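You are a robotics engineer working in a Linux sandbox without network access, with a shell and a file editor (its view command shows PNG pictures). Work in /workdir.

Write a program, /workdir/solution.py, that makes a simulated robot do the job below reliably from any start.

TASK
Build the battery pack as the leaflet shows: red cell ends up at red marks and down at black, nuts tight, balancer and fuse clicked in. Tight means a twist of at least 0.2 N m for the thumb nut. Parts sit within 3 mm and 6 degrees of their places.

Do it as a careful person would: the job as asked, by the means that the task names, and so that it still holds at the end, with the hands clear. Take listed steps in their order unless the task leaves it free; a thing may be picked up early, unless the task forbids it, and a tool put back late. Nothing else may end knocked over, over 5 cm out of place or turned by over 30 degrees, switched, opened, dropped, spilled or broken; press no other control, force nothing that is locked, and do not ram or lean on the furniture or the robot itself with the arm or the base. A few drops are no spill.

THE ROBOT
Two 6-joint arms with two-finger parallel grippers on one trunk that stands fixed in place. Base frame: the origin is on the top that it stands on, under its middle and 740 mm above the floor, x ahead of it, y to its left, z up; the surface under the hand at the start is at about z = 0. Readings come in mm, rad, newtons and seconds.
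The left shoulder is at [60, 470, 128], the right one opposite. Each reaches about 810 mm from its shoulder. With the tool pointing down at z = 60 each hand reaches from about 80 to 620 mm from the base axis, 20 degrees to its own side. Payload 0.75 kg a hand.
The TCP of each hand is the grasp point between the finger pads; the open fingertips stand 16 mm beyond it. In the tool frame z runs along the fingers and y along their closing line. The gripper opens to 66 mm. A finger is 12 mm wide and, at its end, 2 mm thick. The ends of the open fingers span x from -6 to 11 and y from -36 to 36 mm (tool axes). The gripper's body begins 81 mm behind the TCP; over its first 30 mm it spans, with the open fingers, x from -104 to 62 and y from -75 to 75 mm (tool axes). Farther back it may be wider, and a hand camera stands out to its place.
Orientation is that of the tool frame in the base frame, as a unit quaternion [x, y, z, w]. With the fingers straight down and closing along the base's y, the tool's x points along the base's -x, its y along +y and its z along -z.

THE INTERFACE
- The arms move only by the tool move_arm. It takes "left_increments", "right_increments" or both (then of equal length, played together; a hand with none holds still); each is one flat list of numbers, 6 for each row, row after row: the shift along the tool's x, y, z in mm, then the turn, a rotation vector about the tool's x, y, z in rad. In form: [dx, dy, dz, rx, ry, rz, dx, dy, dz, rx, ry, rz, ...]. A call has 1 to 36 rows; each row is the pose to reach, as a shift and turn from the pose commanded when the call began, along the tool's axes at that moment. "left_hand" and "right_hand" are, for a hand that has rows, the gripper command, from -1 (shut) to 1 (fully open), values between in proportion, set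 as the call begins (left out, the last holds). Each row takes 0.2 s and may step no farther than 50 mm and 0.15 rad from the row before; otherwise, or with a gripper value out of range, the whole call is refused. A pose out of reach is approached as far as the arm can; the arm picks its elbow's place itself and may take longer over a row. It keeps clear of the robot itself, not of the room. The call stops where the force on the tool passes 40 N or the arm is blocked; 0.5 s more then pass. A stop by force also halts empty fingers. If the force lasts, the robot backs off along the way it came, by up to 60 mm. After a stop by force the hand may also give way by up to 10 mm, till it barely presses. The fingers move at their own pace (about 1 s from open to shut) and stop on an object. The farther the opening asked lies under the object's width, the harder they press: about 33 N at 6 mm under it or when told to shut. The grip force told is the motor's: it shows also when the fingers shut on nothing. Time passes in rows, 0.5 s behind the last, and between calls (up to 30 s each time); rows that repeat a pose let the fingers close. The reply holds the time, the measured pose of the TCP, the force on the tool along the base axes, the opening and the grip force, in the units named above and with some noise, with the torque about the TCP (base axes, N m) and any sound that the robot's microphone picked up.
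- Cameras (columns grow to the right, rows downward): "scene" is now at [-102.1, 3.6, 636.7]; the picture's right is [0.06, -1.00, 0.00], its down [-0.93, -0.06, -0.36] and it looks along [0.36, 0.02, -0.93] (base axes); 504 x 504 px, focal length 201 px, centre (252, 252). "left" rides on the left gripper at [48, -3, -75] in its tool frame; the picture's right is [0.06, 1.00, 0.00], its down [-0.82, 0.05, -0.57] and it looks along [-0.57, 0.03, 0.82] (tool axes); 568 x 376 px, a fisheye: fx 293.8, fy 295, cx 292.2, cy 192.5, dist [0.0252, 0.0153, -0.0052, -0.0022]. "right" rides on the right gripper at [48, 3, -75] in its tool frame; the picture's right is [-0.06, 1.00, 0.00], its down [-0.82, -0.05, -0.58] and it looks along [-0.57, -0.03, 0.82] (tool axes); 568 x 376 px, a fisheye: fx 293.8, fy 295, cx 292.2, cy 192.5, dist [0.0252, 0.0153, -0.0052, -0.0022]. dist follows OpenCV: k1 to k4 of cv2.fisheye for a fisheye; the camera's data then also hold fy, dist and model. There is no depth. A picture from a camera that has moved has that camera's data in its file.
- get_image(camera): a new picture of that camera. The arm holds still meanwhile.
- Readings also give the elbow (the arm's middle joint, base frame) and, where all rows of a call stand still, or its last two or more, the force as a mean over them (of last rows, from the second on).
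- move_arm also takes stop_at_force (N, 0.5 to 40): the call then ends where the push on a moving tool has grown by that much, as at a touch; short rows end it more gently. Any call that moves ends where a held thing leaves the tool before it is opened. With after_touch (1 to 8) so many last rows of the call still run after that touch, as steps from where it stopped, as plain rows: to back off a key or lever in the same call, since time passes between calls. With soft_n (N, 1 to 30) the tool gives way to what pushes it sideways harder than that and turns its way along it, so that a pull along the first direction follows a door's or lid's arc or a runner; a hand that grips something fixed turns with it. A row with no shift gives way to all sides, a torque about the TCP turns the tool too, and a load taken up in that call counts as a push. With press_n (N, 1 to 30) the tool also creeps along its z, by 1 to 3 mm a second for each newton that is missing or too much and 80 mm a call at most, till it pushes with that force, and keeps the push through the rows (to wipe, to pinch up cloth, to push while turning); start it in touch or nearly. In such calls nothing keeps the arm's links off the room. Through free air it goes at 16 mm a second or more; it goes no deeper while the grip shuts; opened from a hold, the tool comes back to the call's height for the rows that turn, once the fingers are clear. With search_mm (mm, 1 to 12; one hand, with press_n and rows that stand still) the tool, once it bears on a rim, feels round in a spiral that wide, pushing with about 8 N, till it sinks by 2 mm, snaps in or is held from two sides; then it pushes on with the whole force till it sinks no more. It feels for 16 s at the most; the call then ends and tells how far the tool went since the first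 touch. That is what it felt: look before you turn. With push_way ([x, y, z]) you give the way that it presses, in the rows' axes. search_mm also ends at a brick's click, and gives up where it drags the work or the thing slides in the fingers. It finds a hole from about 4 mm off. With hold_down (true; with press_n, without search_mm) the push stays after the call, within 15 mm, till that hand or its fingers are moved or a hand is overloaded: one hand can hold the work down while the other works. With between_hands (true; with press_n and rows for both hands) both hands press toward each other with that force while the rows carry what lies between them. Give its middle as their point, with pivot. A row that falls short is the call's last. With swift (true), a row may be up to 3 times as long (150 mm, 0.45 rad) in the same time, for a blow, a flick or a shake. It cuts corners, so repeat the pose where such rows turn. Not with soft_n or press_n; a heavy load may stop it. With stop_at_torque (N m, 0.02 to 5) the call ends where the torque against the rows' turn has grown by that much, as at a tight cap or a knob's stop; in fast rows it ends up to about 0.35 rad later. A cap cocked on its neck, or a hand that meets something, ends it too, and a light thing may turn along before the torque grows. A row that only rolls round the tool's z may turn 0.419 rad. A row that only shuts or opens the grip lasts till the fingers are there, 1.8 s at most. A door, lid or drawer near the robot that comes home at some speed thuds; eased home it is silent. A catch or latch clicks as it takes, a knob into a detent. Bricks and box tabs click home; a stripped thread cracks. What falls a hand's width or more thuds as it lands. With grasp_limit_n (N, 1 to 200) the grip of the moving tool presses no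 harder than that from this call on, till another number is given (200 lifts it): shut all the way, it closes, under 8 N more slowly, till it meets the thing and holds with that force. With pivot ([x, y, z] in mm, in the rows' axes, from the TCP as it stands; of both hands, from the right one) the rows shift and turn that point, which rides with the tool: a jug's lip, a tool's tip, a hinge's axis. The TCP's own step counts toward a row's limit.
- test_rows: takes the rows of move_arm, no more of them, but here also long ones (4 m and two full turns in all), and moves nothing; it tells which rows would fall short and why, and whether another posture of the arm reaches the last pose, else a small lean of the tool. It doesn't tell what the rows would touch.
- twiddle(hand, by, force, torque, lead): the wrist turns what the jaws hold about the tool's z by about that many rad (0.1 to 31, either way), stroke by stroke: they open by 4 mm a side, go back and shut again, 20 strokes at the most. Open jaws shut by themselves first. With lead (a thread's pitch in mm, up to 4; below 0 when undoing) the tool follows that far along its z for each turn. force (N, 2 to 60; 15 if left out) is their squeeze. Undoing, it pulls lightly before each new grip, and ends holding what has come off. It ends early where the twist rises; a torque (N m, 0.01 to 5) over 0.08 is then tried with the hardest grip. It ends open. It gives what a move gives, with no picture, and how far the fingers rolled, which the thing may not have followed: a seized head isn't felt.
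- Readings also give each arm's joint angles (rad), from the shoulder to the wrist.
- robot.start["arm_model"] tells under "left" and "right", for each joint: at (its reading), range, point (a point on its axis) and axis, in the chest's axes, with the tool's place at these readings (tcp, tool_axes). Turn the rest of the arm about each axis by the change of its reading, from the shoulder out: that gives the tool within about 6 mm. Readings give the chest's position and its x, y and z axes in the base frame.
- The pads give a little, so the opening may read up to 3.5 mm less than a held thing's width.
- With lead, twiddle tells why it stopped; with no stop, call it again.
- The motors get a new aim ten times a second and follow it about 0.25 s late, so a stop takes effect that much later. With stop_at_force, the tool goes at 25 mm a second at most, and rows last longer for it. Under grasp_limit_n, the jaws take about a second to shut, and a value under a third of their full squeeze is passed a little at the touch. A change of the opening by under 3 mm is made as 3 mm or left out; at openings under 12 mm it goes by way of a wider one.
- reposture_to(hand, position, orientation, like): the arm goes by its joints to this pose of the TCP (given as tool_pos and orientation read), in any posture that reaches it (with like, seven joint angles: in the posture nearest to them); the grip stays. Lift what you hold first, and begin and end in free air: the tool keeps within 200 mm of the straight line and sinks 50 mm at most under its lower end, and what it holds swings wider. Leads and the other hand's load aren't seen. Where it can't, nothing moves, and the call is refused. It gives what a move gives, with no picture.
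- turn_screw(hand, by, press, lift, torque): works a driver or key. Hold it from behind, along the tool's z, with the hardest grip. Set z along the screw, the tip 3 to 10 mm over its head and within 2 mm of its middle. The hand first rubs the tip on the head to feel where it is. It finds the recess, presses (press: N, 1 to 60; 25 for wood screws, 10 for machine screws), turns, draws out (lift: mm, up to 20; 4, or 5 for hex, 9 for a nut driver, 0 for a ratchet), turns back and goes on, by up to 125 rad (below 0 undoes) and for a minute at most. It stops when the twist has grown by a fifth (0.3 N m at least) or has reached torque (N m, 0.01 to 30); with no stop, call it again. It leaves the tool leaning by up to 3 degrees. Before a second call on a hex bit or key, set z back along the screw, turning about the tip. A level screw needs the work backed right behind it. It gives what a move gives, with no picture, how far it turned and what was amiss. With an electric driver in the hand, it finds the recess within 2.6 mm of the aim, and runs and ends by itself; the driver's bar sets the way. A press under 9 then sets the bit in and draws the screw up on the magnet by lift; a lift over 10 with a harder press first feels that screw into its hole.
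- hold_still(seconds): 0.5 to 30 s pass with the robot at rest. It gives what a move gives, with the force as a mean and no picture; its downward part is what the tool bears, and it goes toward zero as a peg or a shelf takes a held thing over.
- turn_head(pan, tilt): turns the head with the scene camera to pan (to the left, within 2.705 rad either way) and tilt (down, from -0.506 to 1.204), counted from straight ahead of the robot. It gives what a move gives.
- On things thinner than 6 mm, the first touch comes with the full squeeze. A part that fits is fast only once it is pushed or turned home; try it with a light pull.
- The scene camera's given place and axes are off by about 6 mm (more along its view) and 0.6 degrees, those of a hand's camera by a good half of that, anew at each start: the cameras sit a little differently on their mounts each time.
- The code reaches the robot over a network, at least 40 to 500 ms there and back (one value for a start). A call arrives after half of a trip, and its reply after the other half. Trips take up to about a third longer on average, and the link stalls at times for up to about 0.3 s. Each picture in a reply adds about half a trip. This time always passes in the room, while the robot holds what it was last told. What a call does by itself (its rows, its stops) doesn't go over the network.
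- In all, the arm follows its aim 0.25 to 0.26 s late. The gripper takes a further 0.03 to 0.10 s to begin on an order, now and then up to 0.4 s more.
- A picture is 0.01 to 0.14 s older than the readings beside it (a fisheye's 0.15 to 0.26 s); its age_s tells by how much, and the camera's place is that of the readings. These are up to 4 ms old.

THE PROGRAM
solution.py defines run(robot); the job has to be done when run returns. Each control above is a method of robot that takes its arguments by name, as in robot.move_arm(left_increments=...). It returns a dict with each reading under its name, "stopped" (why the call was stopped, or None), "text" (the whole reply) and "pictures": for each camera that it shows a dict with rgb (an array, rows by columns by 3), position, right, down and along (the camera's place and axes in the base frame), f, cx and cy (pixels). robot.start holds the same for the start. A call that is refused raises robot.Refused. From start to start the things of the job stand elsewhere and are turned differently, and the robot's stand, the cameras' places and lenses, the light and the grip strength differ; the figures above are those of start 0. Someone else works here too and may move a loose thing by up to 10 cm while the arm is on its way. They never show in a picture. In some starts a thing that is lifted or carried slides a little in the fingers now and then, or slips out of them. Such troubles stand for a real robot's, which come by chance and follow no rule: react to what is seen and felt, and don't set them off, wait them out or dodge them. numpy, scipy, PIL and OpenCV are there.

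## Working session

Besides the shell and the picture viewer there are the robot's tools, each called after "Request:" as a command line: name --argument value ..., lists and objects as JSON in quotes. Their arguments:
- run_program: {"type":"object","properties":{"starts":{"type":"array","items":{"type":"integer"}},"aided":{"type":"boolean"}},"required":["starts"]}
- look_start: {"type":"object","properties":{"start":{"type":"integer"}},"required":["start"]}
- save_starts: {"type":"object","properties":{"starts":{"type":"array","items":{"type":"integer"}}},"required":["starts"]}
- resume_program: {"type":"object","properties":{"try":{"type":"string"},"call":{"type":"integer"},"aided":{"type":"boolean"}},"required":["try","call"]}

Start 0 reads:
time_s: 0.0
left_tool_pos: [370.1, 193.7, 216.1]
left_orientation: [0.002, 1.0, 0.007, -0.008]
left_contact_force: [0.1, -0.4, 0.2]
left_wrist_torque: [0.0, 0.0, -0.05]
left_finger_gap: 65.9
left_grasp_force: 0.1
left_joint angles: [0.728, 0.206, 0.0, 1.344, 0.0, 1.614, 0.723]
left_elbow: [148.9, 390.1, 409.0]
right_tool_pos: [336.9, -99.9, 214.9]
right_orientation: [-0.004, 1.0, -0.01, -0.008]
right_contact_force: [-0.6, 0.2, -0.6]
right_wrist_torque: [0.0, -0.04, 0.01]
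right_finger_gap: 65.9
right_grasp_force: 0.1
right_joint angles: [0.929, 0.387, 0.0, 1.08, 0.002, 1.698, 0.918]
right_elbow: [160.8, -335.1, 382.9]
chest position: [0.0, 0.1, 128.0]
chest axes: [[1.0, 0.0004, 0.0], [-0.0004, 1.0, 0.0], [0.0, 0.0, 1.0]]
head pan, tilt: [0.063, 1.201]
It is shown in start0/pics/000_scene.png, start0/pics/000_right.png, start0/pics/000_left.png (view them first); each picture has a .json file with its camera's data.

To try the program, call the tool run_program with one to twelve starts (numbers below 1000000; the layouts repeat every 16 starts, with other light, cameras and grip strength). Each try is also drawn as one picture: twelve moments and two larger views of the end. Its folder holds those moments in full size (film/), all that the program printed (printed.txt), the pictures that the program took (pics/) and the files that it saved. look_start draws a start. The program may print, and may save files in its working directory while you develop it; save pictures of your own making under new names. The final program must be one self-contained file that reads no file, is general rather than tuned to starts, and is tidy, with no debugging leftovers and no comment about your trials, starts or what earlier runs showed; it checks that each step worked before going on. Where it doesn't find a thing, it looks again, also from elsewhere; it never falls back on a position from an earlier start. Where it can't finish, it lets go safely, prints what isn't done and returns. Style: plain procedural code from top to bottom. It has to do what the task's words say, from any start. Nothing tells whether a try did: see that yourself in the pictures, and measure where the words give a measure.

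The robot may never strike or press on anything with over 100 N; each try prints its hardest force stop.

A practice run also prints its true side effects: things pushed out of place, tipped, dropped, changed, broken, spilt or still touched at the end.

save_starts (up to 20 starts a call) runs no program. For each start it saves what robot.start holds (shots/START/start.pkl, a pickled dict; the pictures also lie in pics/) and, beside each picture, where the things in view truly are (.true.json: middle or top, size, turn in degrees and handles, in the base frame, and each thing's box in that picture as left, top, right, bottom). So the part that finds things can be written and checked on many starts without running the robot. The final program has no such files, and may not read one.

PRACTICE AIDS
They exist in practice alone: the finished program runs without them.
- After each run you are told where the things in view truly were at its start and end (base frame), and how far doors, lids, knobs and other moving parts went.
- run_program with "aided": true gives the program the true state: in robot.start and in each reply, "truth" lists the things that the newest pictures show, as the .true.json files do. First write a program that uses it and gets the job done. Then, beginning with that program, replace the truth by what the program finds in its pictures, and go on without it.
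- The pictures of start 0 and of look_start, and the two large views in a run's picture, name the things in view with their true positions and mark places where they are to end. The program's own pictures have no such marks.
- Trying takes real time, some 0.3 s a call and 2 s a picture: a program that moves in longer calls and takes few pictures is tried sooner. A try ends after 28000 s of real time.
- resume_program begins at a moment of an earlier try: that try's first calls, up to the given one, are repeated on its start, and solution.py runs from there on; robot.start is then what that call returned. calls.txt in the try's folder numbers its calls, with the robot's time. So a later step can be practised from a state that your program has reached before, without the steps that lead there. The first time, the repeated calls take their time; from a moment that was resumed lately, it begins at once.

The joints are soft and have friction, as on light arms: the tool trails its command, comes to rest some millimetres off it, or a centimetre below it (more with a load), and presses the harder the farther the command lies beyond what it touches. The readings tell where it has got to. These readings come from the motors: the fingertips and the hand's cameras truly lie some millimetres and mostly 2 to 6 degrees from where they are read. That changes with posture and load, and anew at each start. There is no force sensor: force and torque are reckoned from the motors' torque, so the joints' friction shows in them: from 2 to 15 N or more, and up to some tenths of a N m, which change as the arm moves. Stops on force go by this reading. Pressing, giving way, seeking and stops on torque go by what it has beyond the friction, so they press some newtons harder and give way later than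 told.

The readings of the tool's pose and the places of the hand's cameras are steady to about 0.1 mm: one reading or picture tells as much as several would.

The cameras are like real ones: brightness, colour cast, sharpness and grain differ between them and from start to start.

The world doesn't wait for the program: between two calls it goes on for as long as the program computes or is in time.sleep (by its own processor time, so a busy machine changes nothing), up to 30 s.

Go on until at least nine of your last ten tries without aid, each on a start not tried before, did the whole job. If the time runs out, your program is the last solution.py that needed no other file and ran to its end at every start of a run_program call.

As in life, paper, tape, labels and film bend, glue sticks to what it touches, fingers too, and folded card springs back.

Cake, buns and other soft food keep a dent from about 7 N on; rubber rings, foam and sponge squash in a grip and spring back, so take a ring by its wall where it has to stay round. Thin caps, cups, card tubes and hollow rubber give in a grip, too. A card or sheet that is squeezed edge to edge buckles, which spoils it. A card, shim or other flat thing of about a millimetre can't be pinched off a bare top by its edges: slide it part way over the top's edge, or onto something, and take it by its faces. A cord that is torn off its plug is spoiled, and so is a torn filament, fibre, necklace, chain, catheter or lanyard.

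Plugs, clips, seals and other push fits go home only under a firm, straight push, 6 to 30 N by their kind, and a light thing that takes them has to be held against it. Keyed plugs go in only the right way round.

```bash
cd /workdir; ls -laR . | head -60; nproc; free -g; python3 -c "import numpy, scipy, cv2, PIL; print(numpy.__version__, scipy.__version__, cv2.__version__, PIL.__version__)"; pip list 2>/dev/null
```

```text
.:
total 16
drwxr-xr-x  4 agent agent 4096 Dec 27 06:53 .
drwxr-xr-x 22 root  root  4096 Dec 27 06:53 ..
drwxr-xr-x  2 agent agent 4096 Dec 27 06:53 pics
drwxr-xr-x  3 agent agent 4096 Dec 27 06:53 start0

./pics:
total 8
drwxr-xr-x 2 agent agent 4096 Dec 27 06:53 .
drwxr-xr-x 4 agent agent 4096 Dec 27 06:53 ..

./start0:
total 12
drwxr-xr-x 3 agent agent 4096 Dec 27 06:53 .
drwxr-xr-x 4 agent agent 4096 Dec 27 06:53 ..
drwxr-xr-x 2 agent agent 4096 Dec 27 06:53 pics

./start0/pics:
total 920
drwxr-xr-x 2 agent agent   4096 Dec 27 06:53 .
drwxr-xr-x 3 agent agent   4096 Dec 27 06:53 ..
-rw-r--r-- 1 agent agent    272 Jan  1  1970 000_left.json
-rw-r--r-- 1 agent agent 256976 Jan  1  1970 000_left.png
-rw-r--r-- 1 agent agent    274 Jan  1  1970 000_right.json
-rw-r--r-- 1 agent agent 295539 Jan  1  1970 000_right.png
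-rw-r--r-- 1 agent agent    192 Jan  1  1970 000_scene.json
-rw-r--r-- 1 agent agent 363249 Jan  1  1970 000_scene.png
2
               total        used        free      shared  buff/cache   available
Mem:               3           0           3           0           0           3
Swap:              0           0           0
2.3.5 1.16.1 4.12.0 12.3.0
```

View /workdir/start0/pics/000_scene.png

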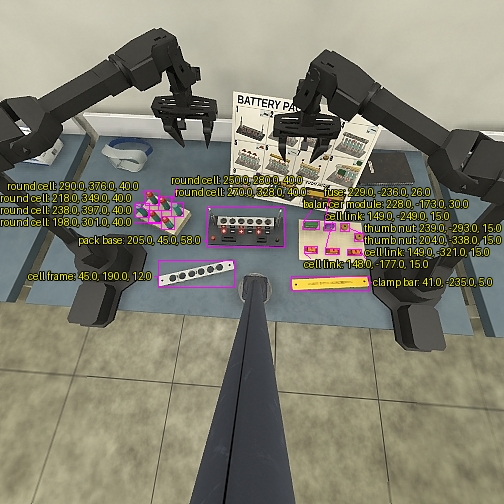

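View /workdir/start0/pics/000_right.png

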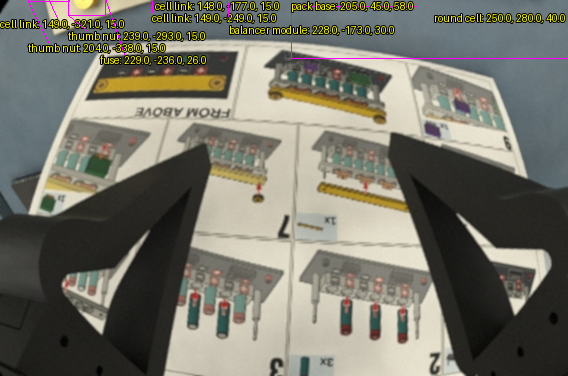

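View /workdir/start0/pics/000_left.png

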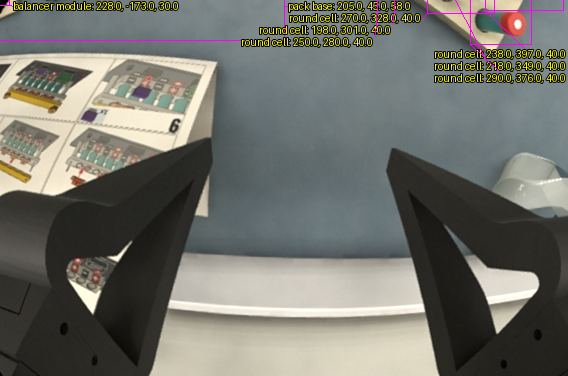

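Request:
save_starts --starts '[0,1,2,3,4,5,6,7,8,9,10,11,12,13,14,15]'

```text
shots/0: start.pkl, pics/000_scene.true.json, pics/000_right.true.json, pics/000_left.true.json
shots/1: start.pkl, pics/000_scene.true.json, pics/000_right.true.json, pics/000_left.true.json
shots/2: start.pkl, pics/000_scene.true.json, pics/000_right.true.json, pics/000_left.true.json
shots/3: start.pkl, pics/000_scene.true.json, pics/000_right.true.json, pics/000_left.true.json
shots/4: start.pkl, pics/000_scene.true.json, pics/000_right.true.json, pics/000_left.true.json
shots/5: start.pkl, pics/000_scene.true.json, pics/000_right.true.json, pics/000_left.true.json
shots/6: start.pkl, pics/000_scene.true.json, pics/000_right.true.json, pics/000_left.true.json
shots/7: start.pkl, pics/000_scene.true.json, pics/000_right.true.json, pics/000_left.true.json
shots/8: start.pkl, pics/000_scene.true.json, pics/000_right.true.json, pics/000_left.true.json
shots/9: start.pkl, pics/000_scene.true.json, pics/000_right.true.json, pics/000_left.true.json
shots/10: start.pkl, pics/000_scene.true.json, pics/000_right.true.json, pics/000_left.true.json
shots/11: start.pkl, pics/000_scene.true.json, pics/000_right.true.json, pics/000_left.true.json
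shots/12: start.pkl, pics/000_scene.true.json, pics/000_right.true.json, pics/000_left.true.json
shots/13: start.pkl, pics/000_scene.true.json, pics/000_right.true.json, pics/000_left.true.json
shots/14: start.pkl, pics/000_scene.true.json, pics/000_right.true.json, pics/000_left.true.json
shots/15: start.pkl, pics/000_scene.true.json, pics/000_right.true.json, pics/000_left.true.json
```

```bash
cd /workdir; cat start0/pics/*.json; ls -R shots | head -30
```

```text
{"position": [324.2, 189.9, 291.8], "right": [-0.0558, 0.9983, 0.0139], "down": [0.8268, 0.0383, 0.5612], "along": [0.5597, 0.0427, -0.8276], "f": 293.8, "cx": 292.2, "cy": 192.5, "fy": 295.0, "dist": [0.0252, 0.0153, -0.0052, -0.0022], "model": "fisheye", "age_s": 0.207}{"position": [289.8, -96.5, 289.4], "right": [0.0514, 0.9985, -0.0204], "down": [0.8261, -0.0311, 0.5626], "along": [0.5611, -0.0458, -0.8265], "f": 293.8, "cx": 292.2, "cy": 192.5, "fy": 295.0, "dist": [0.0252, 0.0153, -0.0052, -0.0022], "model": "fisheye", "age_s": 0.181}{"position": [-102.1, 3.6, 636.7], "right": [0.0625, -0.998, 0.0], "down": [-0.9302, -0.0583, -0.3624], "along": [0.3616, 0.0227, -0.932], "f": 200.8, "cx": 252.0, "cy": 252.0, "age_s": 0.043}shots:
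0
1
10
11
12
13
14
15
2
3
4
5
6
7
8
9

shots/0:
pics
start.pkl

shots/0/pics:
000_left.json
000_left.png
000_left.true.json
000_right.json
000_right.png
000_right.true.json
000_scene.json
```

```bash
cd /workdir; cat shots/0/pics/000_scene.true.json; echo; python3 -c "
import pickle
s=pickle.load(open('shots/0/start.pkl','rb'))
for k,v in s.items():
    if k=='pictures':
        for c,p in v.items(): print(c,{a:(b if a!='rgb' else b.shape) for a,b in p.items()})
    else: print(k,':',v)
"
```

```text
{"time_s": 0.0, "things": [{"name": "pack base", "centre": [205.0, 45.0, 58.0], "size": [260.0, 110.0, 116.0], "yaw": -88.0, "tilt": 0, "foot_top_z": [0.0, 116.0], "box": [207, 207, 284, 247]}, {"name": "round cell", "centre": [270.0, 328.0, 40.0], "size": [21.0, 21.0, 70.0], "yaw": -113.0, "tilt": 0, "foot_top_z": [5.0, 75.0], "box": [158, 196, 171, 210]}, {"name": "round cell", "centre": [238.0, 397.0, 40.0], "size": [21.0, 21.0, 70.0], "yaw": -63.0, "tilt": 180, "foot_top_z": [5.0, 75.0], "box": [135, 203, 149, 217]}, {"name": "round cell", "centre": [198.0, 301.0, 40.0], "size": [21.0, 21.0, 70.0], "yaw": -13.0, "tilt": 0, "foot_top_z": [5.0, 75.0], "box": [161, 216, 174, 229]}, {"name": "round cell", "centre": [250.0, 280.0, 40.0], "size": [21.0, 21.0, 70.0], "yaw": 37.0, "tilt": 180, "foot_top_z": [5.0, 75.0], "box": [171, 202, 183, 216]}, {"name": "round cell", "centre": [218.0, 349.0, 40.0], "size": [21.0, 21.0, 70.0], "yaw": 87.0, "tilt": 0, "foot_top_z": [5.0, 75.0], "box": [148, 210, 161, 223]}, {"name": "round cell", "centre": [290.0, 376.0, 40.0], "size": [21.0, 21.0, 70.0], "yaw": 137.0, "tilt": 0, "foot_top_z": [5.0, 75.0], "box": [145, 191, 159, 205]}, {"name": "cell frame", "centre": [45.0, 190.0, 12.0], "size": [240.0, 32.0, 24.0], "yaw": -73.0, "tilt": 0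, "foot_top_z": [0.0, 24.0], "box": [158, 260, 234, 287]}, {"name": "clamp bar", "centre": [41.0, -235.0, 5.0], "size": [240.0, 32.0, 10.0], "yaw": -83.0, "tilt": 0, "foot_top_z": [0.0, 10.0], "box": [291, 276, 369, 290]}, {"name": "cell link", "centre": [148.0, -177.0, 15.0], "size": [44.0, 16.0, 14.0], "yaw": -93.0, "tilt": 0, "foot_top_z": [8.0, 22.0], "box": [304, 246, 317, 253]}, {"name": "cell link", "centre": [149.0, -249.0, 15.0], "size": [44.0, 16.0, 14.0], "yaw": -89.0, "tilt": 0, "foot_top_z": [8.0, 22.0], "box": [325, 248, 339, 254]}, {"name": "cell link", "centre": [149.0, -321.0, 15.0], "size": [44.0, 16.0, 14.0], "yaw": -85.0, "tilt": 0, "foot_top_z": [8.0, 22.0], "box": [347, 249, 361, 255]}, {"name": "thumb nut", "centre": [239.0, -293.0, 15.0], "size": [26.0, 26.0, 14.0], "yaw": -90.0, "tilt": 0, "foot_top_z": [8.0, 22.0], "box": [340, 223, 349, 231]}, {"name": "thumb nut", "centre": [204.0, -338.0, 15.0], "size": [26.0, 26.0, 14.0], "yaw": -90.0, "tilt": 0, "foot_top_z": [8.0, 22.0], "box": [354, 233, 363, 241]}, {"name": "balancer module", "centre": [228.0, -173.0, 30.0], "size": [44.0, 14.0, 39.0], "yaw": -90.0, "tilt": 0, "foot_top_z": [10.0, 49.0], "box": [303, 221, 319, 229]}, {"name": "fuse", "centre": [229.0, -236.0, 26.0], "size": [29.0, 12.0, 31.0], "yaw": -90.0, "tilt": 0, "foot_top_z": [10.0, 41.0], "box": [324, 223, 335, 230]}]}
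stopped : None
text : time_s: 0.0
left_tool_pos: [370.1, 193.7, 216.1]
left_orientation: [0.002, 1.0, 0.007, -0.008]
left_contact_force: [0.1, -0.4, 0.2]
left_wrist_torque: [0.0, 0.0, -0.05]
left_finger_gap: 65.9
left_grasp_force: 0.1
left_joint angles: [0.728, 0.206, 0.0, 1.344, 0.0, 1.614, 0.723]
left_elbow: [148.9, 390.1, 409.0]
right_tool_pos: [336.9, -99.9, 214.9]
right_orientation: [-0.004, 1.0, -0.01, -0.008]
right_contact_force: [-0.6, 0.2, -0.6]
right_wrist_torque: [0.0, -0.04, 0.01]
right_finger_gap: 65.9
right_grasp_force: 0.1
right_joint angles: [0.929, 0.387, 0.0, 1.08, 0.002, 1.698, 0.918]
right_elbow: [160.8, -335.1, 382.9]
chest position: [0.0, 0.1, 128.0]
chest axes: [[1.0, 0.0004, 0.0], [-0.0004, 1.0, 0.0], [0.0, 0.0, 1.0]]
head pan, tilt: [0.063, 1.201]
time_s : 0.0
left_tool_pos : [370.1, 193.7, 216.1]
left_orientation : [0.002, 1.0, 0.007, -0.008]
left_contact_force : [0.1, -0.4, 0.2]
left_wrist_torque : [0.0, 0.0, -0.05]
left_finger_gap : 65.9
left_grasp_force : 0.1
left_joint angles : [0.728, 0.206, 0.0, 1.344, 0.0, 1.614, 0.723]
left_elbow : [148.9, 390.1, 409.0]
right_tool_pos : [336.9, -99.9, 214.9]
right_orientation : [-0.004, 1.0, -0.01, -0.008]
right_contact_force : [-0.6, 0.2, -0.6]
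right_wrist_torque : [0.0, -0.04, 0.01]
right_finger_gap : 65.9
right_grasp_force : 0.1
right_joint angles : [0.929, 0.387, 0.0, 1.08, 0.002, 1.698, 0.918]
right_elbow : [160.8, -335.1, 382.9]
chest position : [0.0, 0.1, 128.0]
chest axes : [[1.0, 0.0004, 0.0], [-0.0004, 1.0, 0.0], [0.0, 0.0, 1.0]]
head pan, tilt : [0.063, 1.201]
scene {'position': array([-102.1,    3.6,  636.7]), 'right': array([ 0.0625, -0.998 ,  0.    ]), 'down': array([-0.9302, -0.0583, -0.3624]), 'along': array([ 0.3616,  0.0227, -0.932 ]), 'f': 200.8, 'cx': 252.0, 'cy': 252.0, 'age_s': 0.043, 'rgb': (504, 504, 3)}
right {'position': array([289.8, -96.5, 289.4]), 'right': array([ 0.0514,  0.9985, -0.0204]), 'down': array([ 0.8261, -0.0311,  0.5626]), 'along': array([ 0.5611, -0.0458, -0.8265]), 'f': 293.8, 'cx': 292.2, 'cy': 192.5, 'fy': 295.0, 'dist': array([ 0.0252,  0.0153, -0.0052, -0.0022]), 'model': 'fisheye', 'age_s': 0.181, 'rgb': (376, 568, 3)}
left {'position': array([324.2, 189.9, 291.8]), 'right': array([-0.0558,  0.9983,  0.0139]), 'down': array([0.8268, 0.0383, 0.5612]), 'along': array([ 0.5597,  0.0427, -0.8276]), 'f': 293.8, 'cx': 292.2, 'cy': 192.5, 'fy': 295.0, 'dist': array([ 0.0252,  0.0153, -0.0052, -0.0022]), 'model': 'fisheye', 'age_s': 0.207, 'rgb': (376, 568, 3)}
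arm_model : {'left': {'at': [0.7271, 0.20612, 0.0, 1.34355, 0.0007, 1.61391, 0.72257], 'range': [[-3.05433, 3.05433], [-1.81514, 1.22173], [0.0, 0.0], [0.03491, 3.10669], [-3.05433, 3.05433], [-1.8326, 2.19911], [-3.05433, 3.05433]], 'point': [[60.0, 470.0, -48.0], [60.0, 470.0, 0.0], [60.0, 470.0, 0.0], [149.4, 390.4, 281.5], [298.8, 257.5, 285.7], [373.5, 191.0, 287.8], [371.7, 192.5, 183.1]], 'axis': [[0.0, 0.0, -1.0], [0.6647, 0.7471, 0.0], [0.0, 0.0, 0.0], [0.6647, 0.7471, 0.0], [-0.7469, 0.6646, -0.0211], [0.6648, 0.7471, -0.0008], [0.017, -0.0141, 0.9998]], 'slides': [False, False, False, False, False, False, False], 'tcp': [370.2, 193.9, 88.1], 'tool_axes': [[-0.9999, 0.0037, 0.0163], [0.0039, 0.9999, 0.014], [-0.0162, 0.0141, -0.9998]]}, 'right': {'at': [0.92782, 0.38711, 0.0, 1.08018, 0.00157, 1.69873, 0.91892], 'range': [[-3.05433, 3.05433], [-1.81514, 1.22173], [0.0, 0.0], [0.03491, 3.10669], [-3.05433, 3.05433], [-1.8326, 2.19911], [-3.05433, 3.05433]], 'point': [[60.0, -470.0, -48.0], [60.0, -470.0, 0.0], [60.0, -470.0, 0.0], [161.0, -335.2, 255.4], [280.2, -176.0, 276.0], [339.9, -96.4, 286.4], [338.2, -98.4, 181.6]], 'axis': [[0.0, 0.0, 1.0], [-0.8003, 0.5996, 0.0], [0.0, 0.0, 0.0], [-0.8003, 0.5996, 0.0], [0.5963, 0.796, 0.1034], [-0.8004, 0.5994, 0.0015], [-0.0158, -0.0186, -0.9997]], 'slides': [False, False, False, False, False, False, False], 'tcp': [336.8, -100.1, 86.7], 'tool_axes': [[-0.9999, -0.0082, 0.0151], [-0.0085, 0.9998, -0.0185], [-0.015, -0.0186, -0.9997]]}}
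```

```bash
cd /workdir; mkdir -p v; python3 -c "
from PIL import Image
W=Image.new('RGB',(504*4,300*4))
for i in range(16):
    im=Image.open(f'shots/{i}/pics/000_scene.png').crop((0,50,504,350))
    W.paste(im,((i%4)*504,(i//4)*300))
W.save('v/all.png')
im=Image.open('shots/0/pics/000_scene.png').crop((110,70,410,320)).resize((1500,1250),Image.BICUBIC); im.save('v/s0.png')
"
```

```text
(no output)
```

View /workdir/v/all.png

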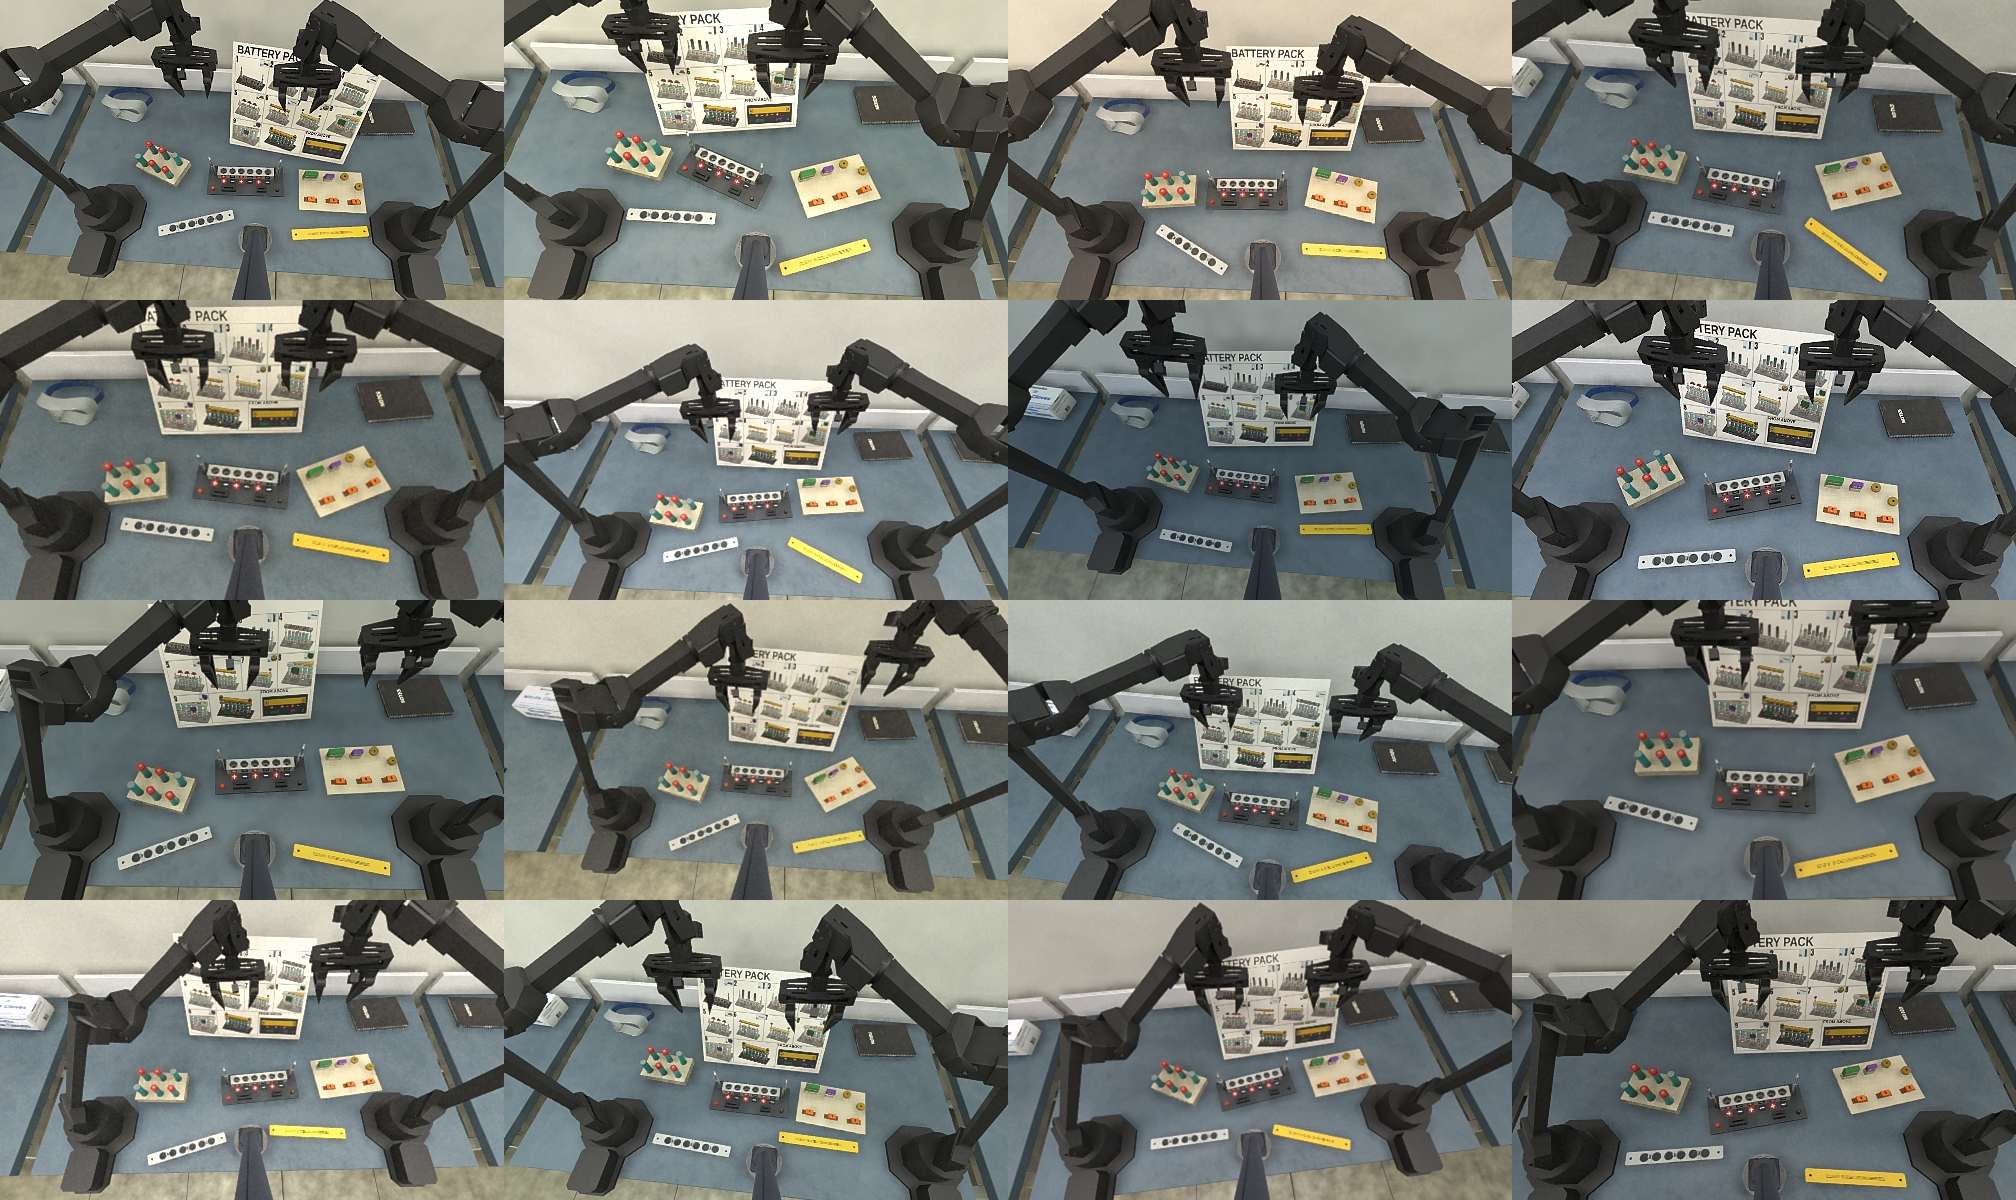

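View /workdir/v/s0.png

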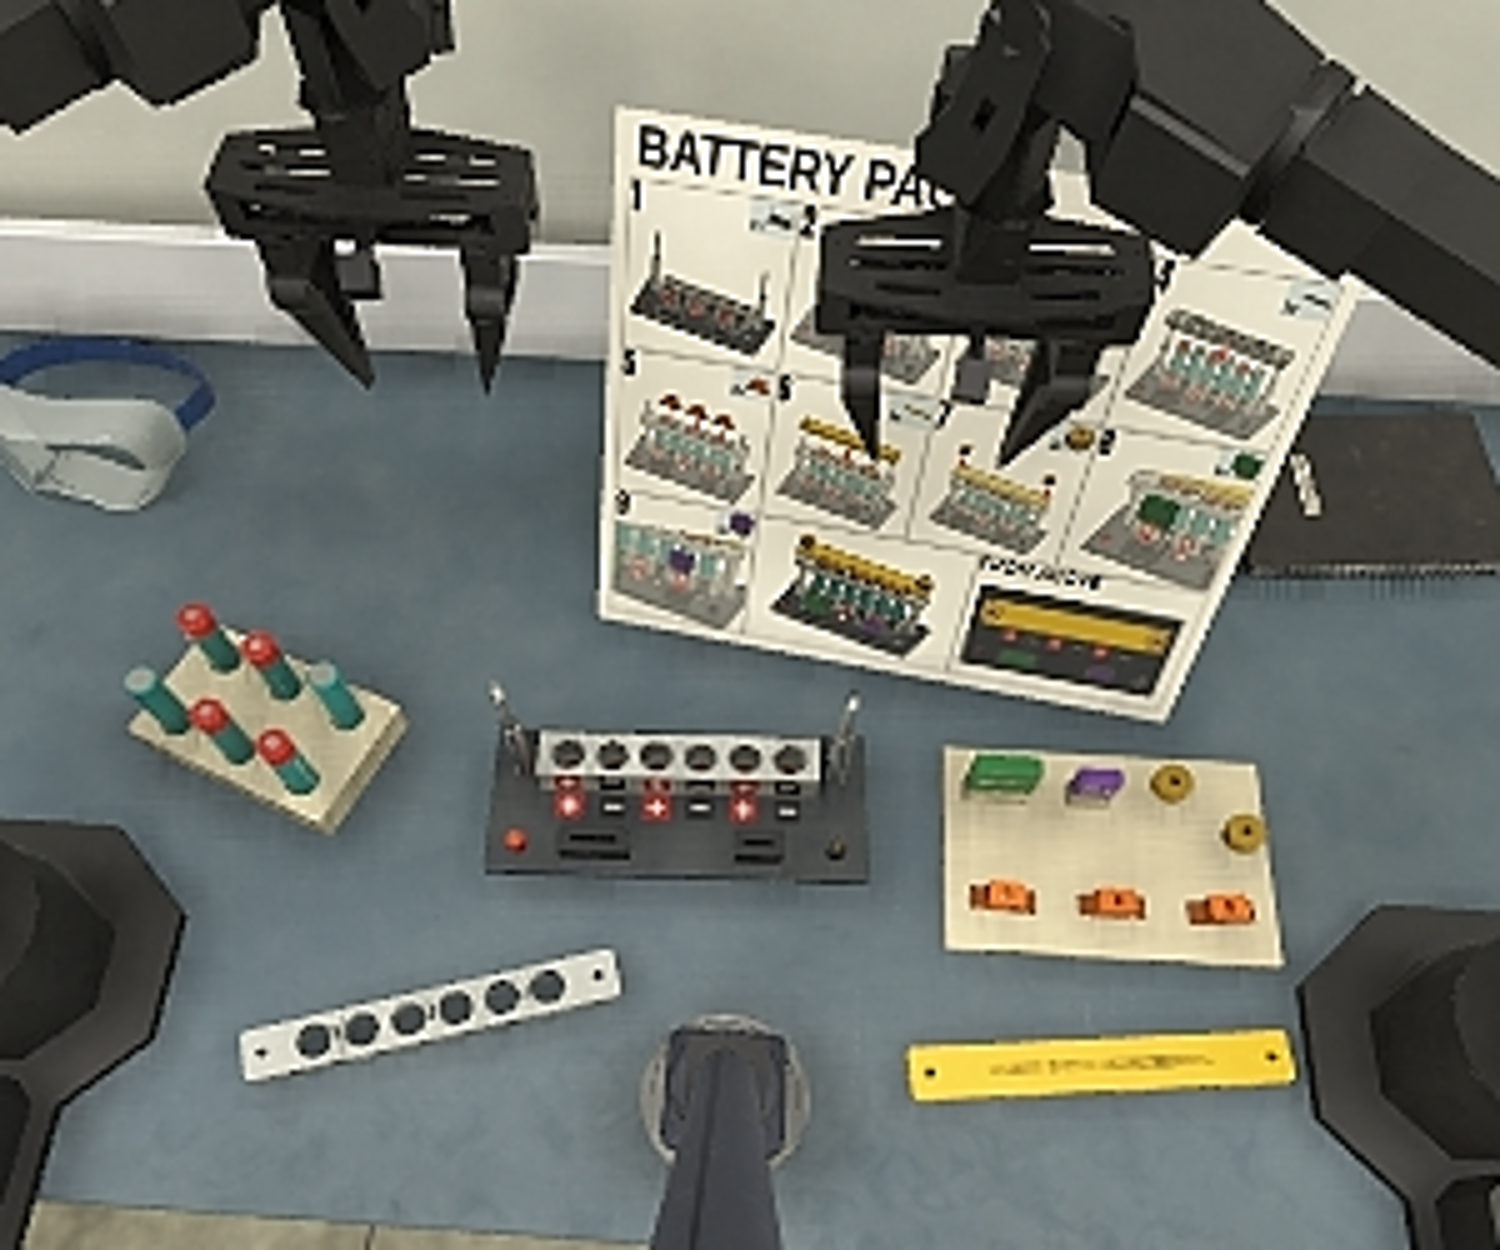

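```bash
cd /workdir; python3 -c "
import json,pickle
for i in range(16):
    t=json.load(open(f'shots/{i}/pics/000_scene.true.json'))
    s=pickle.load(open(f'shots/{i}/start.pkl','rb'))
    p=s['pictures']
    print('==',i,'f',p['scene']['f'],p['scene']['position'],s['head pan, tilt'],'L',s['left_tool_pos'],'R',s['right_tool_pos'],'fish',p['left']['f'],p['left']['cx'],p['left']['cy'],p['right']['f'],p['left']['rgb'].shape, s['arm_model']['left']['point'][0], s['chest position'])
    d={}
    for th in t['things']:
        d.setdefault(th['name'],[]).append([int(x) for x in th['centre']]+[int(th['yaw']),th['tilt']]+[k for k in th if k not in ('name','centre','size','yaw','tilt','foot_top_z','box')])
    for k,v in d.items(): print('   ',k,v)
"
```

```text
== 0 f 200.8 [-102.1    3.6  636.7] [0.063, 1.201] L [370.1, 193.7, 216.1] R [336.9, -99.9, 214.9] fish 293.8 292.2 192.5 293.8 (376, 568, 3) [60.0, 470.0, -48.0] [0.0, 0.1, 128.0]
    pack base [[205, 45, 58, -88, 0]]
    round cell [[270, 328, 40, -113, 0], [238, 397, 40, -63, 180], [198, 301, 40, -13, 0], [250, 280, 40, 37, 180], [218, 349, 40, 87, 0], [290, 376, 40, 137, 0]]
    cell frame [[45, 190, 12, -73, 0]]
    clamp bar [[41, -235, 5, -83, 0]]
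    cell link [[148, -177, 15, -93, 0], [149, -249, 15, -89, 0], [149, -321, 15, -85, 0]]
    thumb nut [[239, -293, 15, -90, 0], [204, -338, 15, -90, 0]]
    balancer module [[228, -173, 30, -90, 0]]
    fuse [[229, -236, 26, -90, 0]]
== 1 f 244.8 [-102.1    2.9  636.7] [0.051, 1.201] L [400.6, 253.8, 215.9] R [283.9, -48.2, 264.4] fish 293.8 292.2 192.5 293.8 (376, 568, 3) [60.0, 470.0, -48.0] [0.2, -0.0, 128.2]
    pack base [[225, 102, 58, -113, 0]]
    round cell [[292, 347, 40, -103, 0], [250, 411, 40, -53, 180], [226, 309, 40, -3, 0], [281, 297, 40, 47, 180], [238, 360, 40, 97, 0], [304, 398, 40, 147, 0]]
    cell frame [[89, 233, 12, -91, 0]]
    clamp bar [[0, -180, 5, -72, 0]]
    cell link [[148, -163, 15, -75, 0], [170, -231, 15, -71, 0], [193, -299, 15, -67, 0]]
    thumb nut [[270, -246, 15, -72, 0], [251, -299, 15, -72, 0]]
    balancer module [[223, -135, 30, -72, 0]]
    fuse [[243, -195, 26, -72, 0]]
== 2 f 217.6 [-99.3   2.4 638.7] [0.038, 1.166] L [316.2, 159.0, 275.5] R [327.0, -130.7, 215.2] fish 293.8 292.2 192.5 293.8 (376, 568, 3) [60.0, 470.0, -48.0] [-0.2, 0.0, 128.0]
    pack base [[206, 56, 58, -89, 0]]
    round cell [[230, 305, 40, -84, 0], [169, 351, 40, -34, 180], [179, 248, 40, 16, 0], [235, 253, 40, 66, 180], [174, 300, 40, 116, 0], [224, 357, 40, 166, 0]]
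    cell frame [[21, 209, 12, -119, 0]]
    clamp bar [[32, -236, 5, -91, 0]]
    cell link [[196, -173, 15, -106, 0], [179, -243, 15, -102, 0], [163, -313, 15, -98, 0]]
    thumb nut [[257, -308, 15, -103, 0], [212, -344, 15, -103, 0]]
    balancer module [[275, -189, 30, -103, 0]]
    fuse [[260, -250, 26, -103, 0]]
== 3 f 232.4 [-102.3    5.5  636.7] [0.096, 1.201] L [290.4, 203.2, 271.2] R [338.6, -91.6, 214.7] fish 293.8 292.2 192.5 293.8 (376, 568, 3) [60.0, 470.0, -48.0] [-0.1, 0.1, 128.0]
    pack base [[170, 107, 58, -95, 0]]
    round cell [[254, 369, 40, -96, 0], [204, 426, 40, -46, 180], [194, 322, 40, 4, 0], [249, 317, 40, 54, 180], [199, 374, 40, 104, 0], [259, 421, 40, 154, 0]]
    cell frame [[50, 226, 12, -94, 0]]
    clamp bar [[26, -198, 5, -123, 0]]
    cell link [[178, -188, 15, -74, 0], [201, -256, 15, -70, 0], [225, -324, 15, -66, 0]]
    thumb nut [[301, -269, 15, -71, 0], [283, -323, 15, -71, 0]]
    balancer module [[252, -159, 30, -71, 0]]
    fuse [[273, -219, 26, -71, 0]]
== 4 f 250.4 [-103.6   -1.3  635.6] [-0.023, 1.22] L [326.8, 132.6, 215.9] R [323.6, -139.8, 216.1] fish 293.8 292.2 192.5 293.8 (376, 568, 3) [60.0, 470.0, -48.0] [0.1, 0.0, 127.9]
    pack base [[174, 16, 58, -98, 0]]
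    round cell [[210, 306, 40, -83, 0], [148, 351, 40, -33, 180], [160, 248, 40, 17, 0], [216, 254, 40, 67, 180], [154, 300, 40, 117, 0], [204, 358, 40, 167, 0]]
    cell frame [[51, 210, 12, -98, 0]]
    clamp bar [[-4, -233, 5, -101, 0]]
    cell link [[123, -214, 15, -72, 0], [149, -282, 15, -68, 0], [174, -349, 15, -64, 0]]
    thumb nut [[249, -292, 15, -69, 0], [232, -346, 15, -69, 0]]
    balancer module [[197, -183, 30, -69, 0]]
    fuse [[219, -242, 26, -69, 0]]
== 5 f 190.7 [-95.3   3.2 642.1] [0.049, 1.114] L [328.6, 126.9, 215.5] R [367.6, -198.5, 216.4] fish 293.8 292.2 192.5 293.8 (376, 568, 3) [60.0, 470.0, -48.0] [0.0, 0.0, 128.0]
    pack base [[202, 16, 58, -83, 0]]
    round cell [[190, 283, 40, -98, 0], [142, 342, 40, -48, 180], [127, 239, 40, 2, 0], [182, 231, 40, 52, 180], [134, 291, 40, 102, 0], [197, 334, 40, 152, 0]]
    cell frame [[39, 184, 12, -75, 0]]
    clamp bar [[23, -212, 5, -117, 0]]
    cell link [[214, -193, 15, -88, 0], [221, -264, 15, -84, 0], [227, -336, 15, -80, 0]]
    thumb nut [[314, -301, 15, -85, 0], [284, -349, 15, -85, 0]]
    balancer module [[293, -182, 30, -85, 0]]
    fuse [[299, -245, 26, -85, 0]]
== 6 f 192.0 [-102.2    4.9  636.7] [0.084, 1.201] L [277.8, 220.2, 326.1] R [344.5, -67.9, 214.9] fish 293.8 292.2 192.5 293.8 (376, 568, 3) [60.0, 470.0, -48.0] [-0.2, -0.1, 127.9]
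    pack base [[203, 95, 58, -93, 0]]
    round cell [[250, 348, 40, -103, 0], [207, 411, 40, -53, 180], [184, 309, 40, -3, 0], [239, 297, 40, 47, 180], [195, 360, 40, 97, 0], [261, 399, 40, 147, 0]]
    cell frame [[-13, 224, 12, -96, 0]]
    clamp bar [[64, -237, 5, -85, 0]]
    cell link [[151, -152, 15, -84, 0], [162, -223, 15, -80, 0], [173, -294, 15, -76, 0]]
    thumb nut [[258, -254, 15, -81, 0], [230, -304, 15, -81, 0]]
    balancer module [[229, -137, 30, -81, 0]]
    fuse [[239, -199, 26, -81, 0]]
== 7 f 249.6 [-98.    2.  639.8] [0.033, 1.15] L [311.2, 167.3, 255.8] R [329.6, -122.5, 246.9] fish 293.8 292.2 192.5 293.8 (376, 568, 3) [60.0, 470.0, -48.0] [0.1, -0.1, 128.0]
    pack base [[209, 47, 58, -76, 0]]
    round cell [[259, 353, 40, -56, 0], [183, 364, 40, -6, 180], [242, 278, 40, 44, 0], [288, 310, 40, 94, 180], [213, 321, 40, 144, 0], [230, 396, 40, -166, 0]]
    cell frame [[19, 198, 12, -83, 0]]
    clamp bar [[23, -211, 5, -80, 0]]
    cell link [[165, -171, 15, -101, 0], [155, -242, 15, -97, 0], [146, -314, 15, -93, 0]]
    thumb nut [[238, -299, 15, -98, 0], [198, -339, 15, -98, 0]]
    balancer module [[245, -179, 30, -98, 0]]
    fuse [[236, -241, 26, -98, 0]]
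== 8 f 243.1 [-102.9    0.7  636. ] [0.01, 1.211] L [348.5, 52.8, 214.4] R [322.4, -265.6, 248.3] fish 293.8 292.2 192.5 293.8 (376, 568, 3) [60.0, 470.0, -48.0] [0.0, 0.1, 128.0]
    pack base [[222, -15, 58, -87, 0]]
    round cell [[198, 251, 40, -105, 0], [157, 315, 40, -55, 180], [130, 215, 40, -5, 0], [184, 201, 40, 45, 180], [143, 265, 40, 95, 0], [211, 301, 40, 145, 0]]
    cell frame [[9, 228, 12, -69, 0]]
    clamp bar [[-15, -217, 5, -101, 0]]
    cell link [[199, -237, 15, -89, 0], [204, -308, 15, -85, 0], [208, -380, 15, -81, 0]]
    thumb nut [[296, -348, 15, -86, 0], [264, -395, 15, -86, 0]]
    balancer module [[279, -228, 30, -86, 0]]
    fuse [[283, -291, 26, -86, 0]]
== 9 f 188.8 [-102.     3.3  636.7] [0.058, 1.201] L [345.8, 66.6, 214.2] R [396.1, -308.8, 254.2] fish 293.8 292.2 192.5 293.8 (376, 568, 3) [60.0, 470.0, -48.0] [0.1, 0.3, 128.0]
    pack base [[215, 12, 58, -92, 0]]
    round cell [[210, 268, 40, -103, 0], [168, 331, 40, -53, 180], [143, 230, 40, -3, 0], [198, 217, 40, 47, 180], [155, 281, 40, 97, 0], [222, 318, 40, 147, 0]]
    cell frame [[11, 175, 12, -63, 0]]
    clamp bar [[3, -238, 5, -77, 0]]
    cell link [[153, -254, 15, -64, 0], [188, -317, 15, -60, 0], [222, -380, 15, -56, 0]]
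    thumb nut [[288, -313, 15, -61, 0], [279, -369, 15, -61, 0]]
    balancer module [[222, -212, 30, -61, 0]]
    fuse [[252, -267, 26, -61, 0]]
== 10 f 212.3 [-92.8   8.4 644.8] [0.124, 1.073] L [369.6, 193.9, 216.2] R [374.7, -182.0, 215.7] fish 293.8 292.2 192.5 293.8 (376, 568, 3) [60.0, 470.0, -48.0] [-0.0, 0.1, 128.0]
    pack base [[214, 51, 58, -90, 0]]
    round cell [[273, 301, 40, -104, 0], [231, 365, 40, -54, 180], [206, 264, 40, -4, 0], [260, 251, 40, 46, 180], [218, 315, 40, 96, 0], [285, 352, 40, 146, 0]]
    cell frame [[76, 195, 12, -111, 0]]
    clamp bar [[60, -182, 5, -68, 0]]
    cell link [[214, -146, 15, -102, 0], [203, -217, 15, -98, 0], [192, -288, 15, -94, 0]]
    thumb nut [[285, -276, 15, -99, 0], [243, -315, 15, -99, 0]]
    balancer module [[294, -156, 30, -99, 0]]
    fuse [[284, -218, 26, -99, 0]]
== 11 f 260.7 [-102.    -1.5  636.7] [-0.026, 1.201] L [344.2, 75.1, 214.4] R [351.5, -225.1, 247.3] fish 293.8 292.2 192.5 293.8 (376, 568, 3) [60.0, 470.0, -48.0] [0.0, 0.2, 128.0]
    pack base [[178, 1, 58, -94, 0]]
    round cell [[310, 255, 40, -90, 0], [254, 307, 40, -40, 180], [254, 203, 40, 10, 0], [310, 203, 40, 60, 180], [254, 255, 40, 110, 0], [310, 307, 40, 160, 0]]
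    cell frame [[122, 284, 12, -106, 0]]
    clamp bar [[-3, -183, 5, -80, 0]]
    cell link [[183, -257, 15, -78, 0], [201, -326, 15, -74, 0], [220, -396, 15, -70, 0]]
    thumb nut [[300, -346, 15, -75, 0], [278, -399, 15, -75, 0]]
    balancer module [[259, -233, 30, -75, 0]]
    fuse [[276, -294, 26, -75, 0]]
== 12 f 202.1 [-102.    -1.1  636.8] [-0.019, 1.201] L [350.9, 33.7, 214.5] R [292.1, -199.7, 287.2] fish 293.8 292.2 192.5 293.8 (376, 568, 3) [60.0, 470.0, -48.0] [-0.1, 0.1, 128.0]
    pack base [[191, -33, 58, -85, 0]]
    round cell [[219, 295, 40, -92, 0], [165, 349, 40, -42, 180], [162, 245, 40, 8, 0], [218, 243, 40, 58, 180], [163, 297, 40, 108, 0], [221, 347, 40, 158, 0]]
    cell frame [[-15, 194, 12, -74, 0]]
    clamp bar [[30, -181, 5, -94, 0]]
    cell link [[183, -274, 15, -86, 0], [192, -346, 15, -82, 0], [201, -417, 15, -78, 0]]
    thumb nut [[287, -379, 15, -83, 0], [258, -428, 15, -83, 0]]
    balancer module [[262, -261, 30, -83, 0]]
    fuse [[270, -323, 26, -83, 0]]
== 13 f 209.9 [-97.2   6.9 640.7] [0.11, 1.134] L [297.5, 192.4, 290.7] R [279.6, -68.6, 267.3] fish 293.8 292.2 192.5 293.8 (376, 568, 3) [60.0, 470.0, -48.0] [0.1, -0.0, 128.0]
    pack base [[205, 64, 58, -91, 0]]
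    round cell [[320, 369, 40, -95, 0], [269, 425, 40, -45, 180], [260, 321, 40, 5, 0], [316, 317, 40, 55, 180], [264, 373, 40, 105, 0], [325, 420, 40, 155, 0]]
    cell frame [[29, 223, 12, -94, 0]]
    clamp bar [[79, -161, 5, -92, 0]]
    cell link [[173, -132, 15, -99, 0], [165, -203, 15, -95, 0], [157, -275, 15, -91, 0]]
    thumb nut [[250, -258, 15, -96, 0], [210, -299, 15, -96, 0]]
    balancer module [[253, -137, 30, -96, 0]]
    fuse [[246, -200, 26, -96, 0]]
== 14 f 203.6 [-102.3   -6.7  636.7] [-0.115, 1.201] L [350.2, 35.8, 213.8] R [336.5, -247.6, 217.9] fish 293.8 292.2 192.5 293.8 (376, 568, 3) [60.0, 470.0, -48.0] [-0.0, 0.0, 128.0]
    pack base [[203, -28, 58, -81, 0]]
    round cell [[269, 217, 40, -119, 0], [246, 290, 40, -69, 180], [195, 199, 40, -19, 0], [244, 172, 40, 31, 180], [220, 244, 40, 81, 0], [295, 263, 40, 131, 0]]
    cell frame [[50, 196, 12, -89, 0]]
    clamp bar [[11, -180, 5, -109, 0]]
    cell link [[182, -260, 15, -87, 0], [190, -331, 15, -83, 0], [198, -403, 15, -79, 0]]
    thumb nut [[284, -367, 15, -84, 0], [254, -415, 15, -84, 0]]
    balancer module [[262, -248, 30, -84, 0]]
    fuse [[268, -311, 26, -84, 0]]
== 15 f 253.6 [-95.9  -1.7 641.5] [-0.024, 1.122] L [349.8, 38.2, 214.3] R [321.8, -266.3, 259.5] fish 293.8 292.2 192.5 293.8 (376, 568, 3) [60.0, 470.0, -48.0] [0.0, 0.0, 127.9]
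    pack base [[185, 16, 58, -81, 0]]
    round cell [[270, 285, 40, -104, 0], [228, 349, 40, -54, 180], [203, 248, 40, -4, 0], [257, 235, 40, 46, 180], [216, 299, 40, 96, 0], [282, 336, 40, 146, 0]]
    cell frame [[59, 220, 12, -87, 0]]
    clamp bar [[-6, -220, 5, -95, 0]]
    cell link [[200, -270, 15, -81, 0], [215, -341, 15, -77, 0], [229, -411, 15, -73, 0]]
    thumb nut [[312, -367, 15, -78, 0], [287, -418, 15, -78, 0]]
    balancer module [[278, -251, 30, -78, 0]]
    fuse [[291, -313, 26, -78, 0]]
```

Request:
look_start --start 1

```text
time_s: 0.0
left_tool_pos: [400.6, 253.8, 215.9]
left_orientation: [0.002, 1.0, 0.006, -0.009]
left_contact_force: [0.0, 0.2, 0.2]
left_wrist_torque: [0.0, 0.03, 0.0]
left_finger_gap: 66.1
left_grasp_force: 0.0
left_joint angles: [0.565, 0.164, 0.0, 1.401, 0.0, 1.597, 0.562]
left_elbow: [151.1, 411.8, 414.1]
right_tool_pos: [283.9, -48.2, 264.4]
right_orientation: [-0.004, 1.0, -0.01, -0.005]
right_contact_force: [1.5, 1.0, 0.8]
right_wrist_torque: [0.03, -0.01, -0.03]
right_finger_gap: 66.1
right_grasp_force: 0.1
right_joint angles: [1.082, 0.524, 0.0, 0.688, 0.002, 1.955, 1.073]
right_elbow: [155.2, -291.9, 358.1]
chest position: [0.2, -0.0, 128.2]
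chest axes: [[1.0, 0.0, 0.0], [0.0, 1.0, 0.0], [0.0, 0.0, 1.0]]
head pan, tilt: [0.051, 1.201]
pictures: runs/002_start1/pics/000_scene.png, runs/002_start1/pics/000_right.png, runs/002_start1/pics/000_left.png
```

```bash
cd /workdir; cat > solution.py <<'EOF'
import numpy as np, time, pickle, os, sys
from scipy.spatial.transform import Rotation as Rot

def run(robot):
    print(os.getcwd(), os.listdir('.'), os.path.exists('/workdir/solution.py'), sys.version, os.cpu_count())
    print([a for a in dir(robot) if not a.startswith('_')])
    S = {'r': robot.start}
    log = []
    def pose(h):
        r = S['r']
        return np.array(r[h+'_tool_pos']), Rot.from_quat(r[h+'_orientation']).as_matrix()
    def go(h, p, R, **kw):
        p0, R0 = pose(h)
        d = R0.T @ (np.array(p)-p0); w = Rot.from_matrix(R0.T @ R).as_rotvec()
        n = int(max(1, np.ceil(np.linalg.norm(d)/35), np.ceil(np.linalg.norm(w)/0.12)))
        rows = [np.r_[d, w]*(i+1)/n for i in range(n)] + [np.r_[d, w]]
        t=time.time()
        r = robot.move_arm(**{h+'_increments': [float(x) for x in np.concatenate(rows)]}, **kw)
        S['r'] = r
        print('go', h, np.round(p,1), '->', r[h+'_tool_pos'], np.round(np.degrees(Rot.from_matrix(pose(h)[1]@R.T).as_rotvec()),2), r['stopped'], list(r['pictures']), r[h+'_contact_force'], 'real', round(time.time()-t,2))
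        return r
    def pic(c, name):
        t=time.time()
        r = robot.get_image(camera=c)
        print('pic', name, round(time.time()-t,2))
        log.append((name, r, S['r']))
        return r
    def down(yaw=0, pitch=0, roll=0):
        return (Rot.from_euler('z', yaw, degrees=True)*Rot.from_euler('y', pitch, degrees=True)*Rot.from_euler('x', roll, degrees=True)*Rot.from_quat([0,1,0,0])).as_matrix()
    print(robot.start.get('truth'))
    r=go('left', [250, 330, 220], down())
    print(r['text']); print({k:v for k,v in r.items() if k not in('text','pictures')})
    go('right', [230, -330, 220], down())
    r=pic('scene', 'scene')
    print(r['text']); print({k:v for k,v in r.items() if k not in('text','pictures')})
    go('left', [200, 340, 150], down())
    pic('left','cells')
    go('left', [230, 340, 120], down(0,20))
    pic('left','cells2')
    go('left', [200, 200, 200], down())
    go('left', [160, 45, 170], down())
    pic('left','base1')
    go('left', [190, 45, 150], down(0,20))
    pic('left','base2')
    go('left', [160, 45, 90], down(0,0))
    pic('left','base3')
    go('left', [160, 45, 200], down(0,0))
    go('left', [320, 0, 200], down(0,-10))
    pic('left','leaf1')
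    go('left', [340, -100, 200], down(0,-10))
    pic('left','leaf2')
    go('left', [250, 330, 220], down())
    go('right', [170, -250, 120], down())
    pic('right','tray1')
    go('right', [200, -200, 80], down())
    pic('right','tray2')
    go('right', [130, -220, 60], down())
    pic('right','tray3')
    go('right', [210, -300, 70], down())
    pic('right','tray4')
    go('right', [230, -330, 220], down())
    pickle.dump(log, open('log.pkl','wb'))
EOF
```

```text
(no output)
```

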